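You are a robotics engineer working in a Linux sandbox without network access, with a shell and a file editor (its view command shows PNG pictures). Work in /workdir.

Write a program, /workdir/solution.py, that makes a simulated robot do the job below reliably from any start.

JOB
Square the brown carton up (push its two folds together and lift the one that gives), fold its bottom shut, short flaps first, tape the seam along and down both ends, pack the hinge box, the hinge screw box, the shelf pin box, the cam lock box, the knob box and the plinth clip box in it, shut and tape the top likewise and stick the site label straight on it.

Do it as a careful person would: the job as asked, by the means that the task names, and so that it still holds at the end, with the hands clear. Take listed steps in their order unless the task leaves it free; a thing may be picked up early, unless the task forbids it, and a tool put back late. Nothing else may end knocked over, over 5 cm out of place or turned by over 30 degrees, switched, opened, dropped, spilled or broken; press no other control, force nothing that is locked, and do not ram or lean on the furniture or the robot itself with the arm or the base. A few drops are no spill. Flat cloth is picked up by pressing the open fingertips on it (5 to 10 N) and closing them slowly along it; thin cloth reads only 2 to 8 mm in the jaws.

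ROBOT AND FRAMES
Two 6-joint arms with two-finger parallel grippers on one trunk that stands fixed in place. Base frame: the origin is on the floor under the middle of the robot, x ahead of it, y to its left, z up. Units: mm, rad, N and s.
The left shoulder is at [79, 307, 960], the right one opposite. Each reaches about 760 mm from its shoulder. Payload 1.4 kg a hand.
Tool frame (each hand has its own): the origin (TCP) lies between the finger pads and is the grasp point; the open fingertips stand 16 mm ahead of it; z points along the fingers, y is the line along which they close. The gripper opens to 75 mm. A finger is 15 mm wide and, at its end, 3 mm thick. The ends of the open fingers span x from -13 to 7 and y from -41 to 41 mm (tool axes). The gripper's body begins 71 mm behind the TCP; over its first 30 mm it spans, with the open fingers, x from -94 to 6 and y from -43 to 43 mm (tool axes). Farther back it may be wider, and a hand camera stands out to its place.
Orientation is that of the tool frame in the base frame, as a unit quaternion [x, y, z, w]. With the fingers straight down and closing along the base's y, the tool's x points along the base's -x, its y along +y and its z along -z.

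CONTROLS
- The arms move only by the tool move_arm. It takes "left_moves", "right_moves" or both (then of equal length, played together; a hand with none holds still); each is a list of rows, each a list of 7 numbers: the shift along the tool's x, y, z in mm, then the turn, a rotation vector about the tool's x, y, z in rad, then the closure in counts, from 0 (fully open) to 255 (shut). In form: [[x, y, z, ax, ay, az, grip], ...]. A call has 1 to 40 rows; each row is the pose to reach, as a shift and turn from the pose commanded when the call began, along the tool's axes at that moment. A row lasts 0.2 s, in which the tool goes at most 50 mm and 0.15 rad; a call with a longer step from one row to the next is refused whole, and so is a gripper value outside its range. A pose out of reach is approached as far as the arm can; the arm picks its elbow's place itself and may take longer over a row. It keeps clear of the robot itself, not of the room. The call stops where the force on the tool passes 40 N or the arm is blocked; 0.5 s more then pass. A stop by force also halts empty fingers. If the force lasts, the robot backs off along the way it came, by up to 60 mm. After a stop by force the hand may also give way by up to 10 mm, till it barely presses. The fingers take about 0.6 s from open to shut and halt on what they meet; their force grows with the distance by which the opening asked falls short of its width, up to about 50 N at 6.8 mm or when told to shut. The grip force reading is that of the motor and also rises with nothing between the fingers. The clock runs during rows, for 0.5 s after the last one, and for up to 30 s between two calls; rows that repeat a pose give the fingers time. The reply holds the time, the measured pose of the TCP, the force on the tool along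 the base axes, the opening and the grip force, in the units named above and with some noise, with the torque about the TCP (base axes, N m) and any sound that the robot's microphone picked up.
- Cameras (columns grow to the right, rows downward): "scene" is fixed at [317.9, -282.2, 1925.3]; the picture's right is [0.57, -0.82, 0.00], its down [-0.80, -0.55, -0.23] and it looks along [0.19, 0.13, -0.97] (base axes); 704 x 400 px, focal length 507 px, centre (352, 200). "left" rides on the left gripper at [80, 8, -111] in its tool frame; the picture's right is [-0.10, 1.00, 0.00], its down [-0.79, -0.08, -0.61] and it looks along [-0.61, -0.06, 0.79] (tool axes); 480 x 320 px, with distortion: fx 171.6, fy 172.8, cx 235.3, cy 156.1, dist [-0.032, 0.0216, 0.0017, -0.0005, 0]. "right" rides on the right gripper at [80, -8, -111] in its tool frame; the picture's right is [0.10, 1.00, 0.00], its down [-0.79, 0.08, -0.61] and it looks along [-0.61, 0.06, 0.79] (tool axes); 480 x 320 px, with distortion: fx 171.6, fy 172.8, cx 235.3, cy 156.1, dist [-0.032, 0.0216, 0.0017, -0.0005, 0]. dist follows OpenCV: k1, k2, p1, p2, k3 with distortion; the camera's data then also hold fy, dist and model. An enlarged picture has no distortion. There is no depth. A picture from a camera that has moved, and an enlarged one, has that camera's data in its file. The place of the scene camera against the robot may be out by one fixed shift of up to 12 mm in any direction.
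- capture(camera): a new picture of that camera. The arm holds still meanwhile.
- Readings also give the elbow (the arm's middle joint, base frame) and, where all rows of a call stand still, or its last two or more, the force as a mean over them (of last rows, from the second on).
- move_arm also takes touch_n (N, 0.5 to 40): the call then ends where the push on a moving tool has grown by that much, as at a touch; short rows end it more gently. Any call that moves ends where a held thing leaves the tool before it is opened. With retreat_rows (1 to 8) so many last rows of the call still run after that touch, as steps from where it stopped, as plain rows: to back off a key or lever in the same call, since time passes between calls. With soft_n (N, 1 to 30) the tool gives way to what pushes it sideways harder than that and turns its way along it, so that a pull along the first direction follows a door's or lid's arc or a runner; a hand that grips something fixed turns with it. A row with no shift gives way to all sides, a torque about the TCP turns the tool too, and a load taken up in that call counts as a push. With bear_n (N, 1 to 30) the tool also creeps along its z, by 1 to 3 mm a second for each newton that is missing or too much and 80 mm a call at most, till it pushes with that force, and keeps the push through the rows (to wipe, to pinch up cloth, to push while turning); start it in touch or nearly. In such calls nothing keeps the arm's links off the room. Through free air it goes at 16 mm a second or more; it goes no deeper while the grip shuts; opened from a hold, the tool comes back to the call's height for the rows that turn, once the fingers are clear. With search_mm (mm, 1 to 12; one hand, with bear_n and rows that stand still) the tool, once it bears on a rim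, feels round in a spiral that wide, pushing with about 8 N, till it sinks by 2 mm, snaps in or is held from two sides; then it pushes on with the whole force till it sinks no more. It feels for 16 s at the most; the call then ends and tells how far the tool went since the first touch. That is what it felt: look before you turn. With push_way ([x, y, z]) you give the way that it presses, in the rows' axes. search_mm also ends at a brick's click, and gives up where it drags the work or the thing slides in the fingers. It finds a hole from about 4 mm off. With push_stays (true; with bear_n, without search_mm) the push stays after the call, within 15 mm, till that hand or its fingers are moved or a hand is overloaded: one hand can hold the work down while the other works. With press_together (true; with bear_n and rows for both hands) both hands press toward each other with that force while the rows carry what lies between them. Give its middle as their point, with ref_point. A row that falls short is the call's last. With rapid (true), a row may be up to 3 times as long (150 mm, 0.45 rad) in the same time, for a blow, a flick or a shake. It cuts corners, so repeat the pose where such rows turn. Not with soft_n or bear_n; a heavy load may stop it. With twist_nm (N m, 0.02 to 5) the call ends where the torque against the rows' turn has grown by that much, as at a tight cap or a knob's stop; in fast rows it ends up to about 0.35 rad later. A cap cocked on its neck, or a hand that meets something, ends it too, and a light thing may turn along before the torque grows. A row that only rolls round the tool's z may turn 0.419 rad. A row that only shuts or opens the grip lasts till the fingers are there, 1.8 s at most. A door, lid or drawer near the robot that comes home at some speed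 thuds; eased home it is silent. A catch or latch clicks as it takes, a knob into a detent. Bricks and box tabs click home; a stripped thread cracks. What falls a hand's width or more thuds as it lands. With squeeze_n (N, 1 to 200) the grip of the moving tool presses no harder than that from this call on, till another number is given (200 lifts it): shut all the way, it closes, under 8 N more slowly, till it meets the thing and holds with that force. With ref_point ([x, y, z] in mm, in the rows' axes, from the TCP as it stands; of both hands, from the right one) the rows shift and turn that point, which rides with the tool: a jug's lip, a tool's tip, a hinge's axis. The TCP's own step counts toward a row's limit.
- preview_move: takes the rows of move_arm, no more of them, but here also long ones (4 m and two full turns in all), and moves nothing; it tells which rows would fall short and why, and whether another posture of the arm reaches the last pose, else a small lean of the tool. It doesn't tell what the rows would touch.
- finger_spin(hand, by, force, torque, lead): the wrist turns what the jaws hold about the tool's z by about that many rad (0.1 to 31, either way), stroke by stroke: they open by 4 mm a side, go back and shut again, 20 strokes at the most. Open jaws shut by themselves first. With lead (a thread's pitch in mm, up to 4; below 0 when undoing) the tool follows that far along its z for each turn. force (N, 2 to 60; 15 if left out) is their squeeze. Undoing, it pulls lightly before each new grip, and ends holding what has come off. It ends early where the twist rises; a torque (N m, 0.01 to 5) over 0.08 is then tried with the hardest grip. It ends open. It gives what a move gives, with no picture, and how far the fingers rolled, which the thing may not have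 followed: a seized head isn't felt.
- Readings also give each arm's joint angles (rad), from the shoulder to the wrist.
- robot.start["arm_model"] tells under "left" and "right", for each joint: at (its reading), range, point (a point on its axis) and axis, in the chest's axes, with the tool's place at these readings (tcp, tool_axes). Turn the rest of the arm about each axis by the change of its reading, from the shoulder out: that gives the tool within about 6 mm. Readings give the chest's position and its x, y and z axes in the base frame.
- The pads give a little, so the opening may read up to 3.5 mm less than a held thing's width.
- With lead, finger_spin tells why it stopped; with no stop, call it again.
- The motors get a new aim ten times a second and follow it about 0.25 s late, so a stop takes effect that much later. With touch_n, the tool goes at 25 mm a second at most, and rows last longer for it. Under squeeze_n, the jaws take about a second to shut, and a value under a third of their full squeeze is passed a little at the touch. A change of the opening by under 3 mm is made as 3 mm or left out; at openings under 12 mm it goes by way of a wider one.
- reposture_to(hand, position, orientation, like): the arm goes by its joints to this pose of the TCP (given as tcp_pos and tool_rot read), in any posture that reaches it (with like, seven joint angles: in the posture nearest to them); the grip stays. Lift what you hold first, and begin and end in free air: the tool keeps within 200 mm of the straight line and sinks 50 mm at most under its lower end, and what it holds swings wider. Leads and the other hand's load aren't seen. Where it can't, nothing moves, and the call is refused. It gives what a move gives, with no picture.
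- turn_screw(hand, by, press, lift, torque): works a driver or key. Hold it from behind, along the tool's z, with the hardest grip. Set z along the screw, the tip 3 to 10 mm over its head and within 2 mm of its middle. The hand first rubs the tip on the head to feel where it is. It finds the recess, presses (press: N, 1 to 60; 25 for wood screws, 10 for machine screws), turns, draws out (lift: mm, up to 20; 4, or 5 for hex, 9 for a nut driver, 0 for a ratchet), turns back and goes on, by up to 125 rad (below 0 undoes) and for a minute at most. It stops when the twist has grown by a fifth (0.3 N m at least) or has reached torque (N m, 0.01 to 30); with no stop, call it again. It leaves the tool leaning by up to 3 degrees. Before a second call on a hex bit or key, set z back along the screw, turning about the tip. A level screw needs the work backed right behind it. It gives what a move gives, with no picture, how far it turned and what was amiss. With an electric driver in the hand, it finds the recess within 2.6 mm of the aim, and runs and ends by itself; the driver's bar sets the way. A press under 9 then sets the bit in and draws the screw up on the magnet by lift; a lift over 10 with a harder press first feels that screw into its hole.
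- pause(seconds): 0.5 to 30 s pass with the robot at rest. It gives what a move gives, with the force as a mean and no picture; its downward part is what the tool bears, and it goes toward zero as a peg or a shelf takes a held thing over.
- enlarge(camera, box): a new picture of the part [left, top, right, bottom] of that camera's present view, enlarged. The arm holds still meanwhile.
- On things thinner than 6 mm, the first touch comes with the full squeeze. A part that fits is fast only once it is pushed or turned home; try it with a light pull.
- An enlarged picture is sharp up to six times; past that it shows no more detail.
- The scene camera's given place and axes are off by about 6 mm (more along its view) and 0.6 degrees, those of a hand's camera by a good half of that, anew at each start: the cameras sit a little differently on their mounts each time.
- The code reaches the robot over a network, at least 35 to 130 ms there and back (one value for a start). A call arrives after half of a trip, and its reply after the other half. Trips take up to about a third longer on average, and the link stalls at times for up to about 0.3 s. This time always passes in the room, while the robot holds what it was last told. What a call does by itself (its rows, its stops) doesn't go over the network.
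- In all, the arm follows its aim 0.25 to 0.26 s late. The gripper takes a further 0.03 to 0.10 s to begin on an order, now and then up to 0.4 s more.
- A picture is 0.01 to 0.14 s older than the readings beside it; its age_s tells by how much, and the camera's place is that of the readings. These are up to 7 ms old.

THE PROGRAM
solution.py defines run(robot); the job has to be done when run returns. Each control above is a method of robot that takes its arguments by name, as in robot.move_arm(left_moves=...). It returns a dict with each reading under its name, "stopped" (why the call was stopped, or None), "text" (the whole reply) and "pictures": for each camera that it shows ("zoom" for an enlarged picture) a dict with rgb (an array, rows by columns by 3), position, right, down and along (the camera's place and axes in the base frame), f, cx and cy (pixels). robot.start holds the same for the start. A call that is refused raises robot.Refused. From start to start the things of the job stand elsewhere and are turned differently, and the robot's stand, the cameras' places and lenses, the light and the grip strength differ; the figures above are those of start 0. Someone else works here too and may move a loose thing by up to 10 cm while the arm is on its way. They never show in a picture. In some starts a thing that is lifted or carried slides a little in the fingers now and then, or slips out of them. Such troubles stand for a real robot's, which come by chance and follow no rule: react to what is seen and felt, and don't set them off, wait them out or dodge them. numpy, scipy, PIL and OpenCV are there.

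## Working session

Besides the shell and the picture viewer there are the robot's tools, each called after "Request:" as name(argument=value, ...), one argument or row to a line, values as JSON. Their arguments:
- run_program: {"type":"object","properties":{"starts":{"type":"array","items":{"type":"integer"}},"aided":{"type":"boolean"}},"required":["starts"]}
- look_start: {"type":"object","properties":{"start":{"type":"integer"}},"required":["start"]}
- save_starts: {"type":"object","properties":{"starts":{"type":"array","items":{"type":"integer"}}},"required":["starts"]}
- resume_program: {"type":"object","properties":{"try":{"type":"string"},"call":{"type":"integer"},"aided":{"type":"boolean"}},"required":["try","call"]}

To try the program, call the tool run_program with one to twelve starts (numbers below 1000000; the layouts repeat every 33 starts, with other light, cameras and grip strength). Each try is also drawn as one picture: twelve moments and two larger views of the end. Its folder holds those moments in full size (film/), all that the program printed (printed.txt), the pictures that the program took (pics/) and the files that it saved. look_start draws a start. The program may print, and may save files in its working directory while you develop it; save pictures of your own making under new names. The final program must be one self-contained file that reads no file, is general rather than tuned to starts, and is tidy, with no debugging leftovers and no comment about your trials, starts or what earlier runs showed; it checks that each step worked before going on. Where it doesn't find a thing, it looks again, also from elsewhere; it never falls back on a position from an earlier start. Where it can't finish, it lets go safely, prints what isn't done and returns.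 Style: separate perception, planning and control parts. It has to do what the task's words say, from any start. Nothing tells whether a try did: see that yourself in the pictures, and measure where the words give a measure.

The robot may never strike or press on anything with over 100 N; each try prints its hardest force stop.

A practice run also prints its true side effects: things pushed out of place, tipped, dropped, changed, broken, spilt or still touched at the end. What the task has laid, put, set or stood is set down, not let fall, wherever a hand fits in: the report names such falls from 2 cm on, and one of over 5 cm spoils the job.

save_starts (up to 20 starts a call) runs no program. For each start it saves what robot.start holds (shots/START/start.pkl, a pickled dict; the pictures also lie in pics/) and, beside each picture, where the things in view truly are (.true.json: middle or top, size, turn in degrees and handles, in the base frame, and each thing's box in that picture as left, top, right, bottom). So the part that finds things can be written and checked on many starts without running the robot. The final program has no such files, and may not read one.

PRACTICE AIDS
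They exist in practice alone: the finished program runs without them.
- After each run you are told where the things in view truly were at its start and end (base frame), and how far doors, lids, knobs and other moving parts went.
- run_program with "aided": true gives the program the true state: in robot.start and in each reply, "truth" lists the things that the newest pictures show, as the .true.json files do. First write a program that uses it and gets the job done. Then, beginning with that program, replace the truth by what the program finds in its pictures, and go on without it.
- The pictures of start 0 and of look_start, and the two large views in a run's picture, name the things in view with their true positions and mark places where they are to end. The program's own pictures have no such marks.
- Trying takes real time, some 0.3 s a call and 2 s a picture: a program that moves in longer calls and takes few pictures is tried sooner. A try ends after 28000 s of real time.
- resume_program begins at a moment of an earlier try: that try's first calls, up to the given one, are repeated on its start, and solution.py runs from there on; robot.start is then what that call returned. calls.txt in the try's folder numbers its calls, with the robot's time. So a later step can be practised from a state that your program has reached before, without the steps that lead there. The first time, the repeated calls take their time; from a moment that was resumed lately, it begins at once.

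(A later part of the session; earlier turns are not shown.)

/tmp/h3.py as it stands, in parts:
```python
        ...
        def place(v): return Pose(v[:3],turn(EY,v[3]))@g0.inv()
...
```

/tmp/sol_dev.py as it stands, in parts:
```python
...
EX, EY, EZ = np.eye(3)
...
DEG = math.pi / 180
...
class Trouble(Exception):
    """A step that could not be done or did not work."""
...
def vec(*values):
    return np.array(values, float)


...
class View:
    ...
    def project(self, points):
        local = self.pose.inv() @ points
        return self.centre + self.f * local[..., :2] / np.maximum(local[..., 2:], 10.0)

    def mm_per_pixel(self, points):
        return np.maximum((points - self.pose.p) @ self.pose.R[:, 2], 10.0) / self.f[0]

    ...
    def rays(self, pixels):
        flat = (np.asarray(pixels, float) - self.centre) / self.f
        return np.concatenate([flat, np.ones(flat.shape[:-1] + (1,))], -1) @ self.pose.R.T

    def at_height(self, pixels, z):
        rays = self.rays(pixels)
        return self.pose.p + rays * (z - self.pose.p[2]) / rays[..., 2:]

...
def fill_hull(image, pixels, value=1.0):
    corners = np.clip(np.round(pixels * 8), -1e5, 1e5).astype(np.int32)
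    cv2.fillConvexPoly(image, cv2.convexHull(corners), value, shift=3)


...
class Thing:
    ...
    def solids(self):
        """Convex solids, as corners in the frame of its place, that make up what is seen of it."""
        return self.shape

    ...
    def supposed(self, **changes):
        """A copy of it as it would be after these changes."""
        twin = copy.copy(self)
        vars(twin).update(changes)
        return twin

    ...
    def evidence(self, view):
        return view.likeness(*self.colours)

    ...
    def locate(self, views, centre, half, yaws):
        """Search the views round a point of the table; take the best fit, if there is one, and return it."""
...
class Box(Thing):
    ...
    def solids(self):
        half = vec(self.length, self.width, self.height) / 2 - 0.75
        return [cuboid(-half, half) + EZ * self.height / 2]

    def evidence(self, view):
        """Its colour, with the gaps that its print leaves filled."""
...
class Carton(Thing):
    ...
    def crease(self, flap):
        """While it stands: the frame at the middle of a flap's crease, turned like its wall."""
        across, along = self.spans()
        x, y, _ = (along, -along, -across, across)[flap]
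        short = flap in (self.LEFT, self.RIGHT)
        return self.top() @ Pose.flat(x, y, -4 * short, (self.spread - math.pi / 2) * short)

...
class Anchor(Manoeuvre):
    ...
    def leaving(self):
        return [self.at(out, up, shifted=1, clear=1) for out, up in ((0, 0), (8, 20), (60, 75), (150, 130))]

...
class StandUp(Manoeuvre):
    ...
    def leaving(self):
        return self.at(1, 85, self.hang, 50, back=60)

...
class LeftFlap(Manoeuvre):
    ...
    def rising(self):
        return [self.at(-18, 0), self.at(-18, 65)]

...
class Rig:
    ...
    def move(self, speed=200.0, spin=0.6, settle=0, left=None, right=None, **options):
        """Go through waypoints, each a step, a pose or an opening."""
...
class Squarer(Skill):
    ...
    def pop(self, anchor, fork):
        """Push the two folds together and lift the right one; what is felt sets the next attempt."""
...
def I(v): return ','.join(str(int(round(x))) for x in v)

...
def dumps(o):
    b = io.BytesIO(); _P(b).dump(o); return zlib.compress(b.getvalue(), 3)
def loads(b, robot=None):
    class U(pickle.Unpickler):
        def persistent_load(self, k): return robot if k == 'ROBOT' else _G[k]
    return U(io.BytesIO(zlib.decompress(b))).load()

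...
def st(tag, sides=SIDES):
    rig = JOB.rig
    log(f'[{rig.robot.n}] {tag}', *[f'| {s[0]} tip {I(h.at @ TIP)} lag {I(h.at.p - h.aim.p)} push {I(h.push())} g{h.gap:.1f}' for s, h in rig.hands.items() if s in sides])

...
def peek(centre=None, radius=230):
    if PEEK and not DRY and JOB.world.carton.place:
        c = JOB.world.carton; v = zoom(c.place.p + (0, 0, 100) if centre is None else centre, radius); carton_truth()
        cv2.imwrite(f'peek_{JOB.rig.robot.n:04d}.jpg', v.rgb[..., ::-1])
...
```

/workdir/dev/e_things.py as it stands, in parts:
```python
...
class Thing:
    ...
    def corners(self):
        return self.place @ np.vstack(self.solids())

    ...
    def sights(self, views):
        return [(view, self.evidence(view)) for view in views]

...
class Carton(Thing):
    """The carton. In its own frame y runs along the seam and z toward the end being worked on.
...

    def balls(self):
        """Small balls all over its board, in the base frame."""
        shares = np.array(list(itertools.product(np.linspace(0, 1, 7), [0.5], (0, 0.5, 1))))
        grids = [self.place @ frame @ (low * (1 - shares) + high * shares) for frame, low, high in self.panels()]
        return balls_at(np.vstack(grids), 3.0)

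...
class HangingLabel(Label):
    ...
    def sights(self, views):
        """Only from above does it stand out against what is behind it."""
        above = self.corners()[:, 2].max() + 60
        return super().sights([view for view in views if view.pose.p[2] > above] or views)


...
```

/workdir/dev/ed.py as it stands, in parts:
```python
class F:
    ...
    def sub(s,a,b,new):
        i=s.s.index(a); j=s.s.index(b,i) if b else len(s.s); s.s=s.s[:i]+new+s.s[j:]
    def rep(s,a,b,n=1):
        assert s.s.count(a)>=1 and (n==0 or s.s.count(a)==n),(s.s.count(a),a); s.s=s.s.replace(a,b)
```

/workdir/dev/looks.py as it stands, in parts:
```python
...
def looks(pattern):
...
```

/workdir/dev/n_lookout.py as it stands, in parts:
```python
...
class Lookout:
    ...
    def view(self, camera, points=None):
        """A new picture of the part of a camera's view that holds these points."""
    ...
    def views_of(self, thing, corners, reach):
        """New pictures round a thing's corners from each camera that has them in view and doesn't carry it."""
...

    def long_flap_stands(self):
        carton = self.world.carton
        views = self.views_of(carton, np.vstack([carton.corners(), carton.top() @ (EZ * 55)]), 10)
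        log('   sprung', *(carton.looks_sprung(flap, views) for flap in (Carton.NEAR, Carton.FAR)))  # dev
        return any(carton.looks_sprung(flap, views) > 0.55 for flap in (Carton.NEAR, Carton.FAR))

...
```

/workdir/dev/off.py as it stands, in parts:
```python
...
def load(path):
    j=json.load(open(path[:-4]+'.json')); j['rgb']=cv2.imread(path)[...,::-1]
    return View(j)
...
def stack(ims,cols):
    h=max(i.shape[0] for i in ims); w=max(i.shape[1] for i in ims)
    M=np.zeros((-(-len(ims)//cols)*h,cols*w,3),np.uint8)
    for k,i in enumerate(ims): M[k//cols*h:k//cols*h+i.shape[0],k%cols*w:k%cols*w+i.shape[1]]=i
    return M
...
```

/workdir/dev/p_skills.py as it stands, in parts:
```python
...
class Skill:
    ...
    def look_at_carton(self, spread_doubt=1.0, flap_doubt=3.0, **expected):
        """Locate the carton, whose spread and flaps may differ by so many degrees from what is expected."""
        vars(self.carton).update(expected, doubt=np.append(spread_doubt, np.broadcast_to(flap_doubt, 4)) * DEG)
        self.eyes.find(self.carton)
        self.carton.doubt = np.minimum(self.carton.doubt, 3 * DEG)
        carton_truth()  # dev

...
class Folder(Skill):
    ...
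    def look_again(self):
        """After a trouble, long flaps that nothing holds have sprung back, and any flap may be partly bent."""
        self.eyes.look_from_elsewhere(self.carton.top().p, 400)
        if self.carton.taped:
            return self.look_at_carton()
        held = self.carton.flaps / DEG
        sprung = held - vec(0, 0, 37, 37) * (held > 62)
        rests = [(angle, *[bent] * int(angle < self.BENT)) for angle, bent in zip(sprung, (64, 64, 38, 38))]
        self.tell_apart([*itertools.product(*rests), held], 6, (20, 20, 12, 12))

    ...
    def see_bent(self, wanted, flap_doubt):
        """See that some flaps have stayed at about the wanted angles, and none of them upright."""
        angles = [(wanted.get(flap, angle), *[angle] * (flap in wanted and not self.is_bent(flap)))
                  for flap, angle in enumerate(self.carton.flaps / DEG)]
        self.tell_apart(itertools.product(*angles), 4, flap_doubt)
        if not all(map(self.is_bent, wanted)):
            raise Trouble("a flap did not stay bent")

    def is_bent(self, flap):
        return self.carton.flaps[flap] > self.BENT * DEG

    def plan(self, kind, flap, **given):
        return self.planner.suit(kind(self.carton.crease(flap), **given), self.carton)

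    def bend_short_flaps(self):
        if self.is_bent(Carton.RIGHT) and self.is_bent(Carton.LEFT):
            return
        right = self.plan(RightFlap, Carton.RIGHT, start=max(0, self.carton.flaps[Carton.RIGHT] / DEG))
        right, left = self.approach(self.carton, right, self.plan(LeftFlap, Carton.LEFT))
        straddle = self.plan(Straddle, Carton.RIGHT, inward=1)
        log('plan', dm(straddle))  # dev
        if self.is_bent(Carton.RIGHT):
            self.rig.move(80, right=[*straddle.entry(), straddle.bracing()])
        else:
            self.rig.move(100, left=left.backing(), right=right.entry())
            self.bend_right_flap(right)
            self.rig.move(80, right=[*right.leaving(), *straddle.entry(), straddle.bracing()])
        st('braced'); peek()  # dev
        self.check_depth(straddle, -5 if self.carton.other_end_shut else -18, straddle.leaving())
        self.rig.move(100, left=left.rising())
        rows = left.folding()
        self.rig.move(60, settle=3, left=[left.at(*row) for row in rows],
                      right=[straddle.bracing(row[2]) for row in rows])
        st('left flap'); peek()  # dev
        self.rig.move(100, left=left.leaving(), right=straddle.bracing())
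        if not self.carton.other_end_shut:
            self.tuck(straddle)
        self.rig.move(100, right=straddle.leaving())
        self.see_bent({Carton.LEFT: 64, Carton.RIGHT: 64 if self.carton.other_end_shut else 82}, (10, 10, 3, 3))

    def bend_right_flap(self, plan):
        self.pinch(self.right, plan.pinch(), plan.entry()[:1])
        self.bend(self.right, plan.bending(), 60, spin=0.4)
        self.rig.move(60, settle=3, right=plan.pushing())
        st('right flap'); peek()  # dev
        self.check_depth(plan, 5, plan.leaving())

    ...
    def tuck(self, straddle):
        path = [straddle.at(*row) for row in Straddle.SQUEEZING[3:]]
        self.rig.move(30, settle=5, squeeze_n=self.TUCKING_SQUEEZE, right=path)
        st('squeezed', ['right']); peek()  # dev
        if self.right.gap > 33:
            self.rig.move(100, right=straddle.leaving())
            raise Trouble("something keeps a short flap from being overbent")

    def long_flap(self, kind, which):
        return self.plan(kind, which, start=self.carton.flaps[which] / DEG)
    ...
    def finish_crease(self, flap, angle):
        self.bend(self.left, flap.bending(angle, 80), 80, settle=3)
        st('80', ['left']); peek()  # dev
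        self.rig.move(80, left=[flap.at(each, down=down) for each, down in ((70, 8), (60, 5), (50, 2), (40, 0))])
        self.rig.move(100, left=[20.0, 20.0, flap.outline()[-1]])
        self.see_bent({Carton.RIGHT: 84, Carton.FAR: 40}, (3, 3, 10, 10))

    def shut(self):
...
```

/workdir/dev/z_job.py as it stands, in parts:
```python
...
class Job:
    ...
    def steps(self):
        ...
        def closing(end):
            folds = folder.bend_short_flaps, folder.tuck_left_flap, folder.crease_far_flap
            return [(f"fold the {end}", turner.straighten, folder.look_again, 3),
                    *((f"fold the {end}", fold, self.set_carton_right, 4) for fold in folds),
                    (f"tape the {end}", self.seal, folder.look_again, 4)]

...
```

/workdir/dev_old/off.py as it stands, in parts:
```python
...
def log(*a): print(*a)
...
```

View /tmp/m.png

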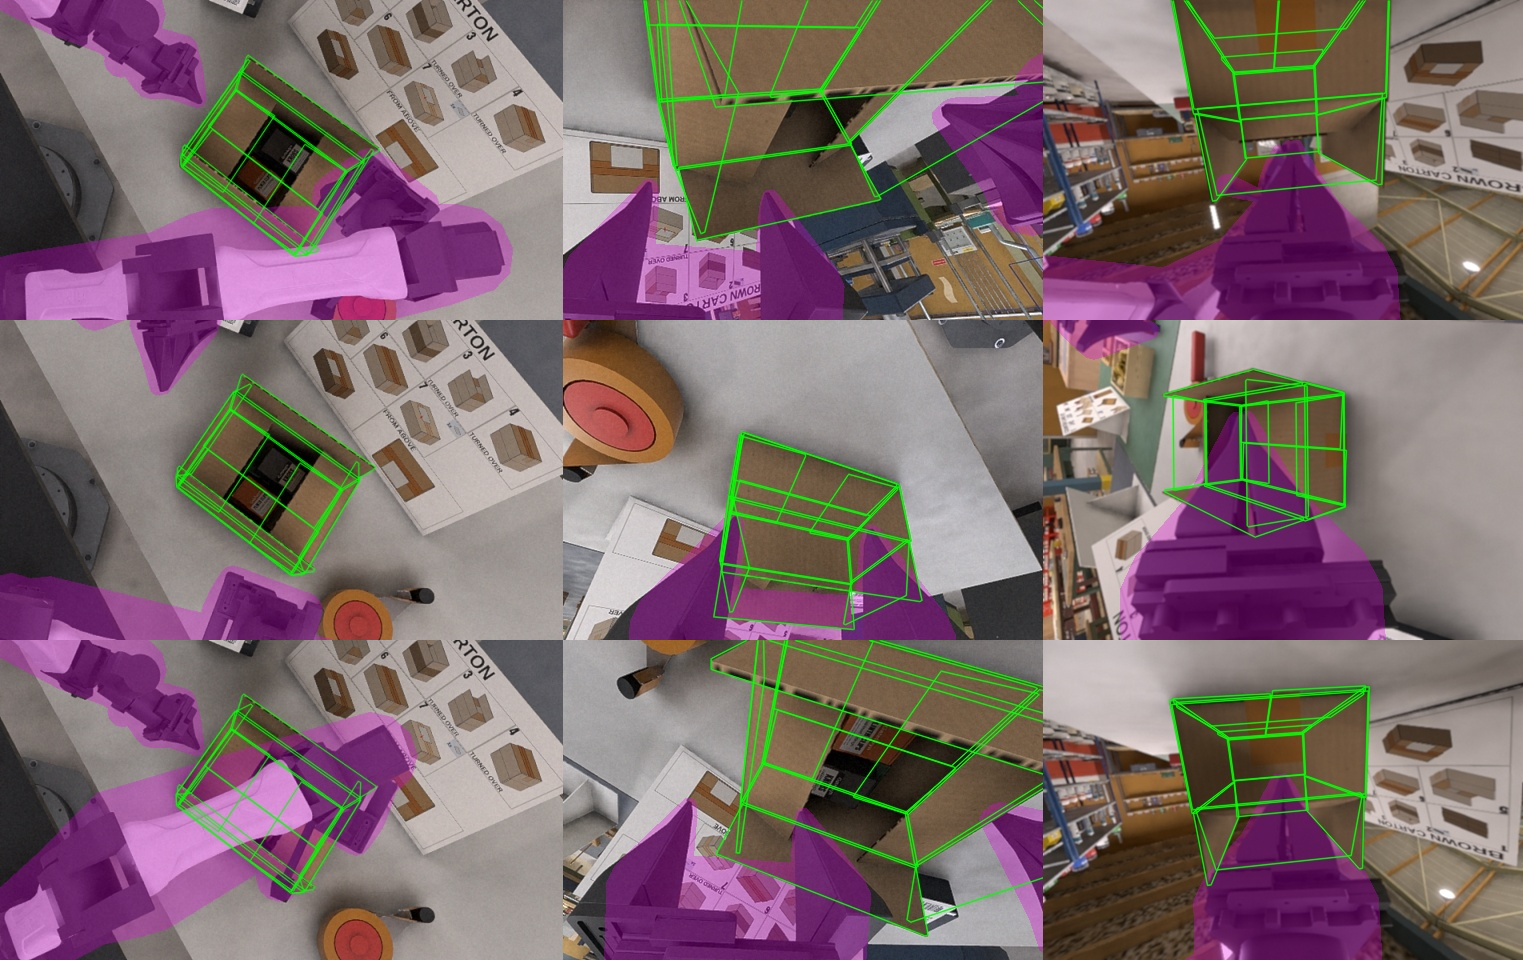

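```bash
cd /workdir/dev; ls -d ../runs/*/ | while read d; do if [ -f $d/cp_17.pkl ] && ls $d/saw_*.pkl >/dev/null 2>&1; then echo $d; fi; done | wc -l; df -h /workdir | tail -1
cat > flapset.py <<'EOF'
# builds /tmp/fs/*.pkl: (run, call, step, kind, carton fitted in its true state, views)
exec(open('/workdir/dev/off.py').read())
import re
def seen(*a): pass
os.makedirs('/tmp/fs',exist_ok=True)
runs=sorted(d for d in glob.glob('/workdir/runs/1*') if os.path.exists(d+'/cp_17.pkl') and os.path.exists(d+'/cp_05.pkl'))
for d in runs[int(sys.argv[1])::2]:
    step=0; looks={}; bad=set()
    for l in open(d+'/log.txt'):
        if m:=re.match(r'== checkpoint (\d+)',l): step=int(m[1])
        elif m:=re.match(r'\[(\d+)\]  saw carton',l): looks.setdefault(step,{})[int(m[1])]=1
        elif l.startswith('TROUBLE'): bad.add(step)
    for step in (5,6,15,16):
        if step in bad or step not in looks: continue
        calls=list(looks[step]); r=62 if step>10 else 88
        for kind,n,fl in ((('before',calls[0],(0,0)),('after',calls[-1],(66,r))) if step%10==5 else (('before',calls[0],(66,r)),('after',calls[-1],(86,r)))):
            out=f'/tmp/fs/{d.split("/")[-1]}_{n}.pkl'
            if os.path.exists(out) or not os.path.exists(f'{d}/saw_{n:04d}.pkl'): continue
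            t,views=loads(open(f'{d}/saw_{n:04d}.pkl','rb').read())
            t.flaps=vec(*fl,0,0)*DEG; t.doubt=vec(4,3,3,3,3)*DEG
            fit=t.locate(views,t.place.p,(25,25),t.place.yaw+vec(0,-6,6)*DEG)
            for v in views: vars(v).pop('tone',None)
            open(out,'wb').write(dumps((d,n,step,kind,fl,fit.agreement,t,views)))
EOF
export OMP_NUM_THREADS=1; time (python3 flapset.py 0 & python3 flapset.py 1; wait); ls /tmp/fs | wc -l
```

```text
103
/dev/vda        252G   22G   60G  27% /
446
real	1m11.480s
user	2m17.389s
sys	0m1.687s
```

```bash
cd /workdir/dev; cat > flaptest.py <<'EOF'
exec(open('/workdir/dev/off.py').read())
ANG=(0,12,24,36,50,64,86)
def table_mask(view):
    m=np.zeros_like(view.hidden); h,w=m.shape
    px=np.stack(np.meshgrid(np.arange(0,w,8),np.arange(0,h,8)),-1); r=view.rays(px); p=view.at_height(px,740)
    ok=(r[...,2]<0)&(p[...,0]>200)&(p[...,0]<900)&(p[...,1]>-850)&(p[...,1]<350)
    return cv2.resize(ok.astype('f4'),(w,h),interpolation=cv2.INTER_NEAREST)
out=[]
for f in sorted(glob.glob('/tmp/fs/*.pkl'))[int(sys.argv[1])::2]:
    d,n,step,kind,fl,ag,t,views=loads(open(f,'rb').read())
    per=[]
    for v in views:
        e=t.evidence(v); tm=table_mask(v); res=np.zeros((2,len(ANG),4))
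        for flap in (0,1):
            rest=np.zeros_like(v.hidden)
            for k,s in enumerate(t.solids()):
                if k!=3*flap+1: fill_hull(rest,v.project(t.place@s))
            sc=v.mm_per_pixel(t.crease(flap).p+EZ*45); k=2*int(round(4/sc))+1
            free=(cv2.dilate(rest,np.ones((k,k)))<.5)&(v.hidden<.5)
            for i,a in enumerate(ANG):
                fl2=t.flaps.copy(); fl2[flap]=a*DEG; m=np.zeros_like(rest)
                fill_hull(m,v.project(t.place@t.supposed(flaps=fl2).solids()[3*flap+1])); m=m*free*sc*sc
                res[flap,i]=m.sum(),(m*e).sum(),(m*tm).sum(),(m*e*tm).sum()
        per.append((v.camera,res))
    out.append((f,step,kind,fl,ag,per))
pickle.dump(out,open(f'/tmp/ft{sys.argv[1]}.pkl','wb'))
EOF
export OMP_NUM_THREADS=1; time (python3 flaptest.py 0 & python3 flaptest.py 1; wait)
cat > /tmp/t.py <<'EOF'
import pickle,numpy as np
np.set_printoptions(precision=2,suppress=True,linewidth=170)
D=pickle.load(open('/tmp/ft0.pkl','rb'))+pickle.load(open('/tmp/ft1.pkl','rb'))
for step,kind in ((5,'before'),(15,'before'),(5,'after'),(15,'after'),(6,'before'),(16,'before'),(16,'after')):
  for flap in (0,1):
    print(step,kind,'LR'[flap],end=': ')
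    for cam in ('scene','right','left'):
        R=np.array([r[flap,0] for d in D if d[1:3]==(step,kind) for c,r in d[5] if c==cam])
        if not len(R): continue
        ok=R[:,0]>300
        print(cam[0],'area',np.percentile(R[:,0],(5,50)).round(),'share',np.percentile(R[ok,1]/R[ok,0],(0,50,100)) if ok.any() else '-',end=' | ')
    print()
EOF
python3 /tmp/t.py
```

```text
5 before L: s area [  3. 876.] share [0.2  0.91 1.  ] | r area [4283. 4509.] share [0.99 1.   1.  ] | l area [ 0. 11.] share - | 
5 before R: s area [  0. 385.] share [0.93 0.98 1.  ] | r area [ 0. 55.] share [0.75 0.96 0.96] | l area [0. 0.] share - | 
15 before L: s area [0. 0.] share [0.88 0.97 1.  ] | r area [3450. 3944.] share [0.97 1.   1.  ] | l area [ 6. 58.] share - | 
15 before R: s area [ 0. 78.] share [0.92 0.97 1.  ] | r area [0. 0.] share - | l area [0. 0.] share - | 
5 after L: s area [  0. 857.] share [0. 1. 1.] | r area [4030. 4807.] share [0.01 0.06 0.12] | l area [2427. 2747.] share [0.38 0.47 0.57] | 
5 after R: s area [   0. 1324.] share [0.   0.06 1.  ] | r area [ 0. 14.] share - | l area [3013. 3635.] share [0.15 0.32 0.58] | 
15 after L: s area [0. 0.] share [0. 0. 0.] | r area [3664. 5319.] share [0.   0.03 0.16] | l area [1171. 1396.] share [0.09 0.13 0.21] | 
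15 after R: s area [   0. 1505.] share [0.   0.   0.31] | r area [0. 0.] share - | l area [2231. 3104.] share [0.11 0.23 0.39] | 
6 before L: s area [0. 0.] share [0. 0. 1.] | r area [155. 320.] share [1. 1. 1.] | l area [ 70. 111.] share - | 
6 before R: s area [  36. 4042.] share [0.   0.01 1.  ] | r area [11034. 11760.] share [0.   0.   0.07] | l area [1224. 2187.] share [0.   0.18 0.58] | 
16 before L: s area [0. 0.] share [0. 0. 0.] | r area [0. 0.] share - | l area [0. 0.] share - | 
16 before R: s area [   0. 4107.] share [0.   0.   0.14] | r area [8443. 9182.] share [0.   0.03 0.23] | l area [293. 646.] share [0.05 0.3  0.61] | 
16 after L: s area [0. 0.] share [0. 0. 0.] | r area [0. 0.] share - | l area [0. 0.] share - | 
16 after R: s area [   0. 4068.] share [0.   0.   0.14] | r area [8501. 9344.] share [0.   0.03 0.23] | l area [139. 436.] share [0.08 0.32 0.61] | 
real	0m19.112s
user	0m36.258s
sys	0m0.679s
```

```bash
cat > /tmp/t.py <<'EOF'
import pickle,numpy as np,collections
np.set_printoptions(precision=0,suppress=True,linewidth=170)
ANG=np.array((0,12,24,36,50,64,86))
D=pickle.load(open('/tmp/ft0.pkl','rb'))+pickle.load(open('/tmp/ft1.pkl','rb'))
for step,kind in ((5,'before'),(15,'before'),(5,'after'),(15,'after'),(6,'before'),(16,'before'),(16,'after')):
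  for flap in (0,1):
    sel=[d for d in D if d[1:3]==(step,kind)]
    S=np.array([sum(r[flap,:,1]-.8*r[flap,:,0] for c,r in d[5]) for d in sel])
    true=np.argmin(abs(ANG-sel[0][3][flap]))
    rel=S-S[:,[true]]
    wrong=rel[:,ANG>25] if true==0 else rel[:,ANG<25]
    print(step,kind,'LR'[flap],len(sel),'best wrong-true',np.percentile(wrong.max(1),(0,50,90,100)),'any',rel.max(),dict(collections.Counter(ANG[np.argmax(rel+150*(np.arange(7)==true),1)].tolist())))
EOF
python3 /tmp/t.py
```

```text
5 before L 55 best wrong-true [-3422. -1317.  -270.   145.] any 347.26026151460854 {0: 51, 12: 3, 24: 1}
5 before R 55 best wrong-true [-1264.   -39.   219.   358.] any 357.6762270123586 {0: 47, 86: 7, 24: 1}
15 before L 56 best wrong-true [-1021.  -506.  -448.  -243.] any 87.07223037836059 {0: 56}
15 before R 56 best wrong-true [-1280.   -15.     0.     9.] any 8.559465844589512 {0: 56}
5 after L 55 best wrong-true [-6388. -4102. -3569. -3376.] any 86.81945579390958 {64: 55}
5 after R 55 best wrong-true [-4334. -1992. -1300.  -987.] any 0.0 {86: 55}
15 after L 56 best wrong-true [-5751. -4109. -2650. -1035.] any 101.8962502900653 {64: 56}
15 after R 56 best wrong-true [-3959. -1761. -1175.  -512.] any 871.877194252037 {64: 54, 86: 2}
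6 before L 56 best wrong-true [-3630.  -429.   -92.   -39.] any 78.96128686058091 {64: 56}
6 before R 56 best wrong-true [-10197.  -8514.  -7718.  -7366.] any 0.0 {86: 56}
16 before L 56 best wrong-true [-1931.     0.     0.     0.] any 0.0 {64: 56}
16 before R 56 best wrong-true [-6912. -5224. -4309. -3745.] any 350.88375286619015 {86: 11, 64: 45}
16 after L 56 best wrong-true [-1922.     0.     0.     0.] any 0.0 {86: 56}
16 after R 56 best wrong-true [-7313. -5334. -4260. -3819.] any 262.8108986299678 {64: 51, 86: 5}
```

```bash
cd /workdir/dev; sed -n 51,64p p_skills.py; cat > /tmp/e.py <<'EOF'
exec(open('/workdir/dev/ed.py').read())
with F('e_things.py') as f:
    f.rep('''    def balls(self):
        """Small balls all over its board''','''    def shown_angle(self, flap, views):
        """The angle at which a flap best fills the brown beyond the rest of the carton; in doubt, the known one."""
        angles = np.append(self.flaps[flap], vec(0, 12, 24, 36, 62) * DEG)
        merits, others = 450.0 * (angles == angles[0]), self.solids()
        del others[3 * flap + 1]
        for view, brown in self.sights(views):
            scale, rest = view.mm_per_pixel(self.crease(flap).p + EZ * 45), np.zeros_like(brown)
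            for solid in others:
                fill_hull(rest, view.project(self.place @ solid))
            beyond = ndimage.maximum_filter(rest, 2 * round(4 / scale) + 1) + view.hidden < 0.5
            for k, angle in enumerate(angles):
                leaf, covered = self.supposed(flaps=np.full(4, angle)).solids()[3 * flap + 1], np.zeros_like(brown)
                fill_hull(covered, view.project(self.place @ leaf))
                merits[k] += np.sum((brown - 0.7) * covered * beyond) * scale ** 2
        return angles[np.argmax(merits)]

    def balls(self):
        """Small balls all over its board''')
with F('n_lookout.py') as f:
    f.rep('''    def long_flap_stands(self):
''','''    def see_short_flaps(self):
        carton = self.world.carton
        views = self.views_of(carton, carton.supposed(flaps=np.zeros(4)).corners(), 10)
        short = [carton.shown_angle(flap, views) for flap in (Carton.LEFT, Carton.RIGHT)]
        log('   short flaps', I(carton.flaps[:2] / DEG), '->', I(np.array(short) / DEG))  # dev
        carton.flaps = np.append(short, carton.flaps[2:])

    def long_flap_stands(self):
''')
with F('p_skills.py') as f:
    f.sub('''        held = self.carton.flaps / DEG
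''','''    def is_bent(self, flap):''','''        held = self.carton.flaps[2:] / DEG
        rests = [(angle, *[38] * int(angle < self.BENT)) for angle in held - 37 * (held > 62)]
        self.tell_apart([*itertools.product(*rests), held], 6, 12)
        if self.carton.flaps[2:].max() < self.BENT * DEG:
            self.eyes.see_short_flaps()

    def tell_apart(self, cases, spread_doubt, flap_doubt):
        """Locate the carton, whose long flaps stand at about the angles of one of these cases, the likeliest first."""
        doubt = vec(spread_doubt, 3, 3, flap_doubt, flap_doubt)
        likeliest, *others = (np.append(self.carton.flaps[:2], vec(*angles) * DEG) for angles in cases)
        others = [self.carton.supposed(flaps=flaps, doubt=doubt * DEG) for flaps in others]
        self.look_at_carton(spread_doubt, doubt[1:], flaps=likeliest, other_states=others)

    def expect(self, flap, angle):
        self.carton.flaps = np.where(np.arange(4) == flap, angle * DEG, self.carton.flaps)

    def check_bent(self, *flaps):
        if not all(map(self.is_bent, flaps)):
            raise Trouble("a flap did not stay bent")

''')
    f.rep('''start=max(0, self.carton.flaps[Carton.RIGHT] / DEG))''','''start=np.clip(self.carton.flaps[Carton.RIGHT] / DEG, 0, self.BENT))''')
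    f.rep('''straddle.leaving())
        self.rig.move(100, left=left.rising())
''','''straddle.leaving())
        self.expect(Carton.RIGHT, 62)
        self.rig.move(100, left=left.rising())
''')
    f.rep('''        st('left flap'); peek()  # dev
''','''        st('left flap'); peek()  # dev
        self.expect(Carton.LEFT, 62)
''')
    f.rep('''            self.tuck(straddle)
        self.rig.move(100, right=straddle.leaving())
        self.see_bent({Carton.LEFT: 64, Carton.RIGHT: 64 if self.carton.other_end_shut else 82}, (10, 10, 3, 3))
''','''            self.tuck(straddle, Carton.RIGHT)
        self.rig.move(100, right=straddle.leaving())
        self.look_at_carton(4)
        self.eyes.see_short_flaps()
        self.check_bent(Carton.LEFT, Carton.RIGHT)
''')
    f.rep('''    def bend_right_flap(self, plan):
''','''    def bend_right_flap(self, plan):
        """Even an attempt that fails leaves the flap leaning more."""
        self.expect(Carton.RIGHT, plan.start + 14)
''')
    f.rep('''        self.tuck(straddle)
        self.rig.move(100, right=straddle.leaving())
        self.see_bent({Carton.LEFT: 82}, (10, 3, 3, 3))

    def tuck(self, straddle):
''','''        self.tuck(straddle, Carton.LEFT)
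        self.rig.move(100, right=straddle.leaving())
        self.look_at_carton(4)

    def tuck(self, straddle, flap):
''')
    f.rep('''from being overbent")
''','''from being overbent")
        self.expect(flap, 84)
''')
    f.rep('''        self.see_bent({Carton.RIGHT: 84, Carton.FAR: 40}, (3, 3, 10, 10))
''','''        self.expect(Carton.RIGHT, 84)
        near, far = self.carton.flaps[2:] / DEG
        self.tell_apart([(near, 40), (near, far)], 4, 10)
        self.check_bent(Carton.FAR)
''')
with F('z_job.py') as f:
    f.rep("self.set_carton_right, 4)","self.set_carton_right, 5)")
EOF
python3 /tmp/e.py; cat ed.py; sed -n '/^class Folder/,/def plan/p' p_skills.py; grep -n "flaps" [a-z]_*.py | grep -v '"""' | grep -v "^e_things\|^p_skills"
```

```text
    def look_at_carton(self, spread_doubt=1.0, flap_doubt=3.0, **expected):
        """Locate the carton, whose spread and flaps may differ by so many degrees from what is expected."""
        vars(self.carton).update(expected, doubt=np.append(spread_doubt, np.broadcast_to(flap_doubt, 4)) * DEG)
        self.eyes.find(self.carton)
        self.carton.doubt = np.minimum(self.carton.doubt, 3 * DEG)
        carton_truth()  # dev

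    def pinch(self, hand, step, way_back, squeeze=Grasp.squeeze):
        """Shut the fingers on a flap; a stiff one that is bent forces a light grip open."""
        self.rig.move(20, settle=4, squeeze_n=squeeze, **{hand.side: step})
        if not 1.5 < hand.gap < 7:
            self.rig.move(100, **{hand.side: [40.0, 40.0, *way_back]})
            raise Trouble("the fingers missed the flap")

class F:
    def __init__(s,n): s.n='/workdir/dev/'+n; s.s=open(s.n).read()
    def __enter__(s): return s
    def __exit__(s,t,*a):
        if t is None: open(s.n,'w').write(s.s)
    def sub(s,a,b,new):
        i=s.s.index(a); j=s.s.index(b,i) if b else len(s.s); s.s=s.s[:i]+new+s.s[j:]
    def rep(s,a,b,n=1):
        assert s.s.count(a)>=1 and (n==0 or s.s.count(a)==n),(s.s.count(a),a); s.s=s.s.replace(a,b)
class Folder(Skill):
    """Folds the flaps of the end that faces up, the short ones first."""

    BENT, TUCKING_SQUEEZE = 25, 32

    def look_again(self):
        """After a trouble, long flaps that nothing holds have sprung back, and any flap may be partly bent."""
        self.eyes.look_from_elsewhere(self.carton.top().p, 400)
        if self.carton.taped:
            return self.look_at_carton()
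        held = self.carton.flaps[2:] / DEG
        rests = [(angle, *[38] * int(angle < self.BENT)) for angle in held - 37 * (held > 62)]
        self.tell_apart([*itertools.product(*rests), held], 6, 12)
        if self.carton.flaps[2:].max() < self.BENT * DEG:
            self.eyes.see_short_flaps()

    def tell_apart(self, cases, spread_doubt, flap_doubt):
        """Locate the carton, whose long flaps stand at about the angles of one of these cases, the likeliest first."""
        doubt = vec(spread_doubt, 3, 3, flap_doubt, flap_doubt)
        likeliest, *others = (np.append(self.carton.flaps[:2], vec(*angles) * DEG) for angles in cases)
        others = [self.carton.supposed(flaps=flaps, doubt=doubt * DEG) for flaps in others]
        self.look_at_carton(spread_doubt, doubt[1:], flaps=likeliest, other_states=others)

    def expect(self, flap, angle):
        self.carton.flaps = np.where(np.arange(4) == flap, angle * DEG, self.carton.flaps)

    def check_bent(self, *flaps):
        if not all(map(self.is_bent, flaps)):
            raise Trouble("a flap did not stay bent")

    def is_bent(self, flap):
        return self.carton.flaps[flap] > self.BENT * DEG

    def plan(self, kind, flap, **given):
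h_planner.py:206:        left, _, near, _ = carton.flaps / DEG
n_lookout.py:116:    def see_short_flaps(self):
n_lookout.py:118:        views = self.views_of(carton, carton.supposed(flaps=np.zeros(4)).corners(), 10)
n_lookout.py:120:        log('   short flaps', I(carton.flaps[:2] / DEG), '->', I(np.array(short) / DEG))  # dev
n_lookout.py:121:        carton.flaps = np.append(short, carton.flaps[2:])
z_job.py:57:            folds = folder.bend_short_flaps, folder.tuck_left_flap, folder.crease_far_flap
```

```bash
cd /workdir/dev; ls; awk 'length>120{print FILENAME": "FNR": "length}' [a-z]_*.py; wc -l [a-z]_*.py; cat sy.sh; diff -r ../dev_bak11 . 2>/dev/null | head -5; ls ..
```

```text
a_geometry.py
b_arm.py
build.py
c_space.py
d_vision.py
devtools.py
dry.py
e_things.py
ed.py
exp
f_calibration.py
flapset.py
flaptest.py
g_moves.py
h_planner.py
l.sh
l2.sh
lab.py
lay_check.py
layouts.pkl
looks.py
m.sh
m_rig.py
mklay.py
mkw.py
n_lookout.py
off.py
p1.py
p2.py
p3.py
p_skills.py
q1.py
q2.py
q3.py
q4.py
q5.py
q6.py
q7.py
q8.py
q9.py
s1.py
show.sh
sy.sh
synth.py
t.py
t2.py
t3.py
t4.py
t5.py
unused.py
worlds.pkl
z_job.py
e_things.py: 81: 130
e_things.py: 364: 149
p_skills.py: 179: 130
p_skills.py: 563: 322
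p_skills.py: 653: 195
p_skills.py: 654: 154
p_skills.py: 705: 148
z_job.py: 84: 124
   140 a_geometry.py
   143 b_arm.py
   175 c_space.py
   222 d_vision.py
   495 e_things.py
    95 f_calibration.py
   660 g_moves.py
   358 h_planner.py
   206 m_rig.py
   218 n_lookout.py
   707 p_skills.py
    96 z_job.py
  3515 total
#!/bin/bash
# sy.sh FIRST LAST
cd /workdir/dev; python3 build.py exp/a.py; cp ../solution.py /tmp/sol_dev.py; python3 build.py final
export OMP_NUM_THREADS=1 SOL=/tmp/sol_dev.py
if [ $1 = -v ]; then python3 synth.py "$@"; exit; fi
M=$((($1+$2)/2)); python3 synth.py $1 $M > /tmp/s1.txt 2>&1 & python3 synth.py $M $2 > /tmp/s2.txt 2>&1; wait
cat /tmp/s1.txt /tmp/s2.txt > /tmp/s.txt; echo "$(grep -c ' ok ' /tmp/s.txt) ok of $(wc -l < /tmp/s.txt)"; grep -vE " ok [0-9]+s [NS]*$" /tmp/s.txt | sed 's/the hands have no room to work on the/NOROOM/g' | cut -c1-200
diff -r ../dev_bak11/c_space.py ./c_space.py
75a76
> HEAD_BALLS = balls_at(cuboid((-40, -92, 1455), (15, 92, 1505)), 25)
diff -r ../dev_bak11/e_things.py ./e_things.py
294a295,310
__pycache__
callpics.py
dev
dev_bak1
dev_bak10
dev_bak11
dev_bak2
dev_bak3
dev_bak4
dev_bak5
dev_bak6
dev_bak7
dev_bak8
dev_bak9
dev_old
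ends.py
montage.py
pics
runs
scenes.py
shots
solution.py
start0
tr.sh
```

```bash
cd /workdir/dev; cat n_lookout.py
```

```text
# ======================================================================================
# Control: looking
# ======================================================================================

class Lookout:
    """Takes the pictures and keeps the world up to date with them."""

    ASIDE = {"left": (75, -15, 115, 65, 0, 0), "right": (-100, -15, 115, 65, 0, 0)}
    SURVEY_POSTURES = {
        "left": ((-5, 10, 100, 10, -45, 105), (-60, 0, 145, 15, 50, 100), (-10, -10, 90, 75, 0, 15),
                 (-30, 10, 70, 80, -20, -15), (-35, -10, 100, 55, -20, -55), (-50, 10, 105, 15, 5, -100),
                 (-15, 10, 130, -15, -50, -95), (20, 0, 120, 80, -50, -105)),
        "right": ((-70, 10, 115, 55, 60, 95), (-25, -10, 145, 65, 65, 85), (-5, 10, 135, -30, 70, 100),
                  (55, -10, 130, 20, -15, 65), (15, 10, 100, 45, 0, -10), (75, -5, 145, 75, -65, -55),
                  (55, 10, 90, 70, -20, -105), (-5, -5, 125, -15, 60, -85))}
    ANY_YAW, SLIGHT_YAW = np.arange(0, 180, 15) * DEG, np.arange(-48, 49, 8) * DEG

    def __init__(self, rig, world):
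        self.rig, self.world, self.drift, self.whites = rig, world, Pose(), {}
        self.wide = {camera: View(picture, camera) for camera, picture in rig.robot.start["pictures"].items()}
        self.seats = {side: hand.read.inv() @ self.wide[side].told for side, hand in rig.hands.items()}

    def whole(self, camera):
        """The camera's whole view as it is placed now, without a new picture."""
        wide = self.wide[camera]
        wide.pose = self.rig.hands[camera].at @ self.seats[camera] if camera in SIDES else self.drift @ wide.told
        return wide

    def view(self, camera, points=None):
        """A new picture of the part of a camera's view that holds these points."""
        wide, hand = self.whole(camera), self.rig.hands.get(camera)
        box = (0, 0, *wide.size) if points is None else wide.box_round(points)
        reply = self.rig.robot.enlarge(camera=camera, box=[int(value) for value in box])
        view = View(reply["pictures"]["zoom"], camera, hand and hand.read)
        view.pose = hand.arm.camera(hand.read, view.told)[0] if hand else self.drift @ view.told
        view.white = self.whites.get(camera, view.white)
        view.hide([HEAD_BALLS], 6)
        for each in self.rig.hands.values():
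            parts = arm_parts(each.arm, each.arm.joints(each.read) + each.arm.offsets, each.at, each.gap)
            if each is hand:
                view.hide(parts[:3], 2)
            else:
                view.hide(parts, 6)
                view.hide([placed(each.at, each.load.balls)], 2)
        return view

    def region(self, centre, half, height):
        return cuboid((-half[0], -half[1], 0), (*half, height)) + centre

    def step_aside(self, hand):
        self.rig.travel(hand, Step(hand.arm.chain(vec(*self.ASIDE[hand.side]) * DEG)[1]), self.world.blocks())

    def clear_away(self, hands):
        """Take these hands aside as far as they have a free way; one may have to wait for the other."""
        waiting = list(hands)
        for hand in waiting * 2:
            if hand in waiting:
                with contextlib.suppress(Barred):
                    self.step_aside(hand)
                    waiting.remove(hand)

    def shows(self, camera, point):
        wide = self.whole(camera)
        return (wide.pose.inv() @ point)[2] > 60 and np.all(np.abs(wide.project(point) / wide.size - 0.5) < 0.5)

    def views_of(self, thing, corners, reach):
        """New pictures round a thing's corners from each camera that has them in view and doesn't carry it."""
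        points = cuboid(corners.min(0) - (reach, reach, 0), corners.max(0) + (reach, reach, 0))
        carriers = [side for side, hand in self.rig.hands.items() if hand.thing and hand.thing.name == thing.name]
        views = [self.view(camera, points) for camera in self.wide
                 if camera not in carriers and self.shows(camera, points.mean(0))]
        on_table = thing.loose and thing is not self.world.carton
        return [self.screened(view, points.mean(0)) for view in views] if on_table else views

    def screened(self, view, point):
        """The view, with those of the carton's panels marked that stand before a point."""
        for screen in self.world.carton.screens(view.pose.p, point):
            fill_hull(view.hidden, view.project(screen))
        return view

    def find(self, thing):
        """Locate a thing anew: where it was, then farther round, then with the hands looking from elsewhere.

        If it may also be in other states, the one that matches best is taken. A surprise needs a better match.
        """
        for stage, needed in enumerate(np.maximum(((0.6, 0.72), (0, 0.72), (0, 0.6), (0, 0)), thing.enough)):
            states = [state.supposed() for state in (thing, *thing.other_states)]
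            corners = np.vstack([state.corners() for state in states])
            if stage > 1:
                self.look_from_elsewhere(corners.mean(0), 110 + 90 * stage)
            reach, turns = (thing.strays, thing.turns) if stage else (25, vec(0, -6, 6) * DEG)
            views = self.views_of(thing, corners, reach + 5)
            fits = {state: fit for state in states
                    if views and (fit := state.locate(views, state.place.p, (reach, reach), state.place.yaw + turns))}
            best = max(fits, key=lambda state: fits[state].agreement + 0.03 * (state is states[0]), default=None)
            surprise = best is not states[0] or thing.place.gap(best.place)[0] > 30
            if best and fits[best].agreement > needed[int(surprise)] and fits[best].spread[:2].max() < thing.vaguest:
                vars(thing).update(vars(best), other_states=())
                return
        raise Trouble(f"the {thing.name} is not to be seen")

    def look_from_elsewhere(self, point, distance):
        """Let the idle hands watch a point; those that can't get out of the other cameras' way."""
        idle = [hand for hand in self.rig.hands.values() if not hand.busy]
        self.clear_away([hand for hand in idle if not self.watch(hand, point, distance=distance)])

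    def glimpse(self, thing):
        """Take as the rough place of a thing whose outline can't be made out that of its colour."""
        rough = thing.supposed()
        if not rough.spot(self.views_of(thing, thing.corners(), 145), thing.place.p, (140, 140), self.ANY_YAW):
            raise Trouble(f"the {thing.name} is not to be seen")
        thing.place = rough.place

    def see_short_flaps(self):
        carton = self.world.carton
        views = self.views_of(carton, carton.supposed(flaps=np.zeros(4)).corners(), 10)
        short = [carton.shown_angle(flap, views) for flap in (Carton.LEFT, Carton.RIGHT)]
        log('   short flaps', I(carton.flaps[:2] / DEG), '->', I(np.array(short) / DEG))  # dev
        carton.flaps = np.append(short, carton.flaps[2:])

    def long_flap_stands(self):
        carton = self.world.carton
        views = self.views_of(carton, np.vstack([carton.corners(), carton.top() @ (EZ * 55)]), 10)
        log('   sprung', *(carton.looks_sprung(flap, views) for flap in (Carton.NEAR, Carton.FAR)))  # dev
        return any(carton.looks_sprung(flap, views) > 0.55 for flap in (Carton.NEAR, Carton.FAR))

    def gun_in_hand(self, place):
        """The gun's place in the right hand's tool frame as that hand's camera sees it, searched from this one."""
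        view = self.view("right")
        view.pose, view.hidden = self.seats["right"], np.zeros_like(view.hidden)
        return Gun.in_hand(view, place)

    def watch(self, hand, point, taken=np.zeros((0, 4)), **given):
        """Take a hand to where its camera sees a point, clear of the room taken; False if it gets to none."""
        glance, blocks = Glance(Pose(point), side=hand.side, camera=self.seats[hand.side], **given), self.world.blocks()
        taken = np.vstack([taken, self.rig.hands[other(hand.side)].balls()]) + (0, 0, 0, 35)
        glance = glance.suited({hand.side: hand.arm}, Obstacles(blocks, taken))
        if glance.ease > 0.2:
            with contextlib.suppress(Barred):
                self.rig.travel(hand, Step(glance.outline()[0].pose), blocks)
                return True
        return False

    def give_way(self, hand, point, taken):
        """Take an idle hand out of the room that the other arm needs, if possible to where it sees a point."""
        if Obstacles(STAND[1:2], taken).gaps(hand.balls()).min() < 35 and not self.watch(hand, point, taken):
            self.step_aside(hand)

    def boxes_moved(self):
        """Look from above whether the loose boxes are still where they were, and find those that are not."""
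        boxes = self.world.loose_boxes()
        view = boxes and self.view("scene", np.vstack([box.corners() + shift for box in boxes for shift in (-20, 20)]))
        missing = {box: box.place for box in boxes if box.missing_from(self.screened(view, box.place.p))}
        for box in missing:
            self.find(box)
        return any(box.place.gap(place)[0] > 8 for box, place in missing.items())

    def searches(self):
        """For each thing, the middle and half size of the part of the table to search, and its yaws."""
        world, z = self.world, self.world.height
        searches = {box: (vec(480, 140, z), (290, 300), self.ANY_YAW) for box in world.boxes}
        searches[world.carton] = (vec(460, -280, z), (200, 220), self.SLIGHT_YAW)
        searches[world.gun] = (vec(500, -610, z), (220, 200), self.SLIGHT_YAW)
        searches[world.label] = (vec(620, 60, z), (180, 220), self.SLIGHT_YAW)
        searches[world.card] = (vec(700, -220, z), (250, 250), self.SLIGHT_YAW / 2)
        return searches

    def survey(self):
        """Look at the table from above and from both hands, calibrate, and locate everything."""
        rig, world = self.rig, self.world
        for hand in (rig.right, rig.left):
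            self.step_aside(hand)
        self.whites["scene"] = table_colour([self.view("scene")], world.height)
        overviews = [self.view("scene", self.region((x, y, world.height), half, 60))
                     for x, y, half in ((480, 140, (270, 270)), (480, -400, (280, 370)), (740, -220, (260, 400)))]
        close = {side: self.tour(hand) for side, hand in rig.hands.items()}
        self.make_out(overviews + close["left"] + close["right"])
        for hand in rig.hands.values():
            hand.aim = hand.arm.real(hand.told)
        world.surveyed = True

    def tour(self, hand):
        """Pictures of the table from a hand in a round of postures."""
        views = []
        for posture in self.SURVEY_POSTURES[hand.side]:
            self.rig.travel(hand, Step(hand.arm.chain(vec(*posture) * DEG)[1]), self.world.blocks())
            self.rig.note(self.rig.robot.pause(seconds=0.5))
            views.append(self.view(hand.side))
        self.step_aside(hand)
        self.whites[hand.side] = table_colour(views, self.world.height)
        for view in views:
            view.white = self.whites[hand.side]
        return views

    def make_out(self, views):
        """Calibrate on the plainest things, calibrate again on more of them, and make sure of the rest."""
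        world, calibration = self.world, None
        arms = {side: hand.arm for side, hand in self.rig.hands.items()}
        *bright_boxes, dark_box = sorted(world.boxes, key=lambda box: isinstance(box, DarkBox))
        for large, reaches in ([world.carton], (75, 20)), ([world.carton, world.gun, world.label], (25,)):
            seen = [thing for thing in large + bright_boxes if thing.spot(views, *self.searches()[thing])]
            for thing in large:
                if thing not in seen:
                    raise Trouble(f"the {thing.name} is nowhere to be seen")
            calibration = Calibration(arms, views, seen, calibration)
            agreeing = calibration.solve(reaches)
            self.drift, world.height = calibration.drift, calibration.height
        if min(agreeing.values()) < 5:
            raise Trouble("the cameras do not agree on what lies on the table")
        dark_box.lookalikes = [world.label.place @ cuboid(*Label.FEEDER)]
        for box in world.boxes:
            if not box.single_out(views, *self.searches()[box]):
                raise Trouble(f"the {box.name} is nowhere to be seen")
        world.card.spot(views, *self.searches()[world.card])
        world.edge = table_edge(views, world.height, world.things())
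        world.leftmost = max(thing.corners()[:, 1].max() for thing in world.things())
```

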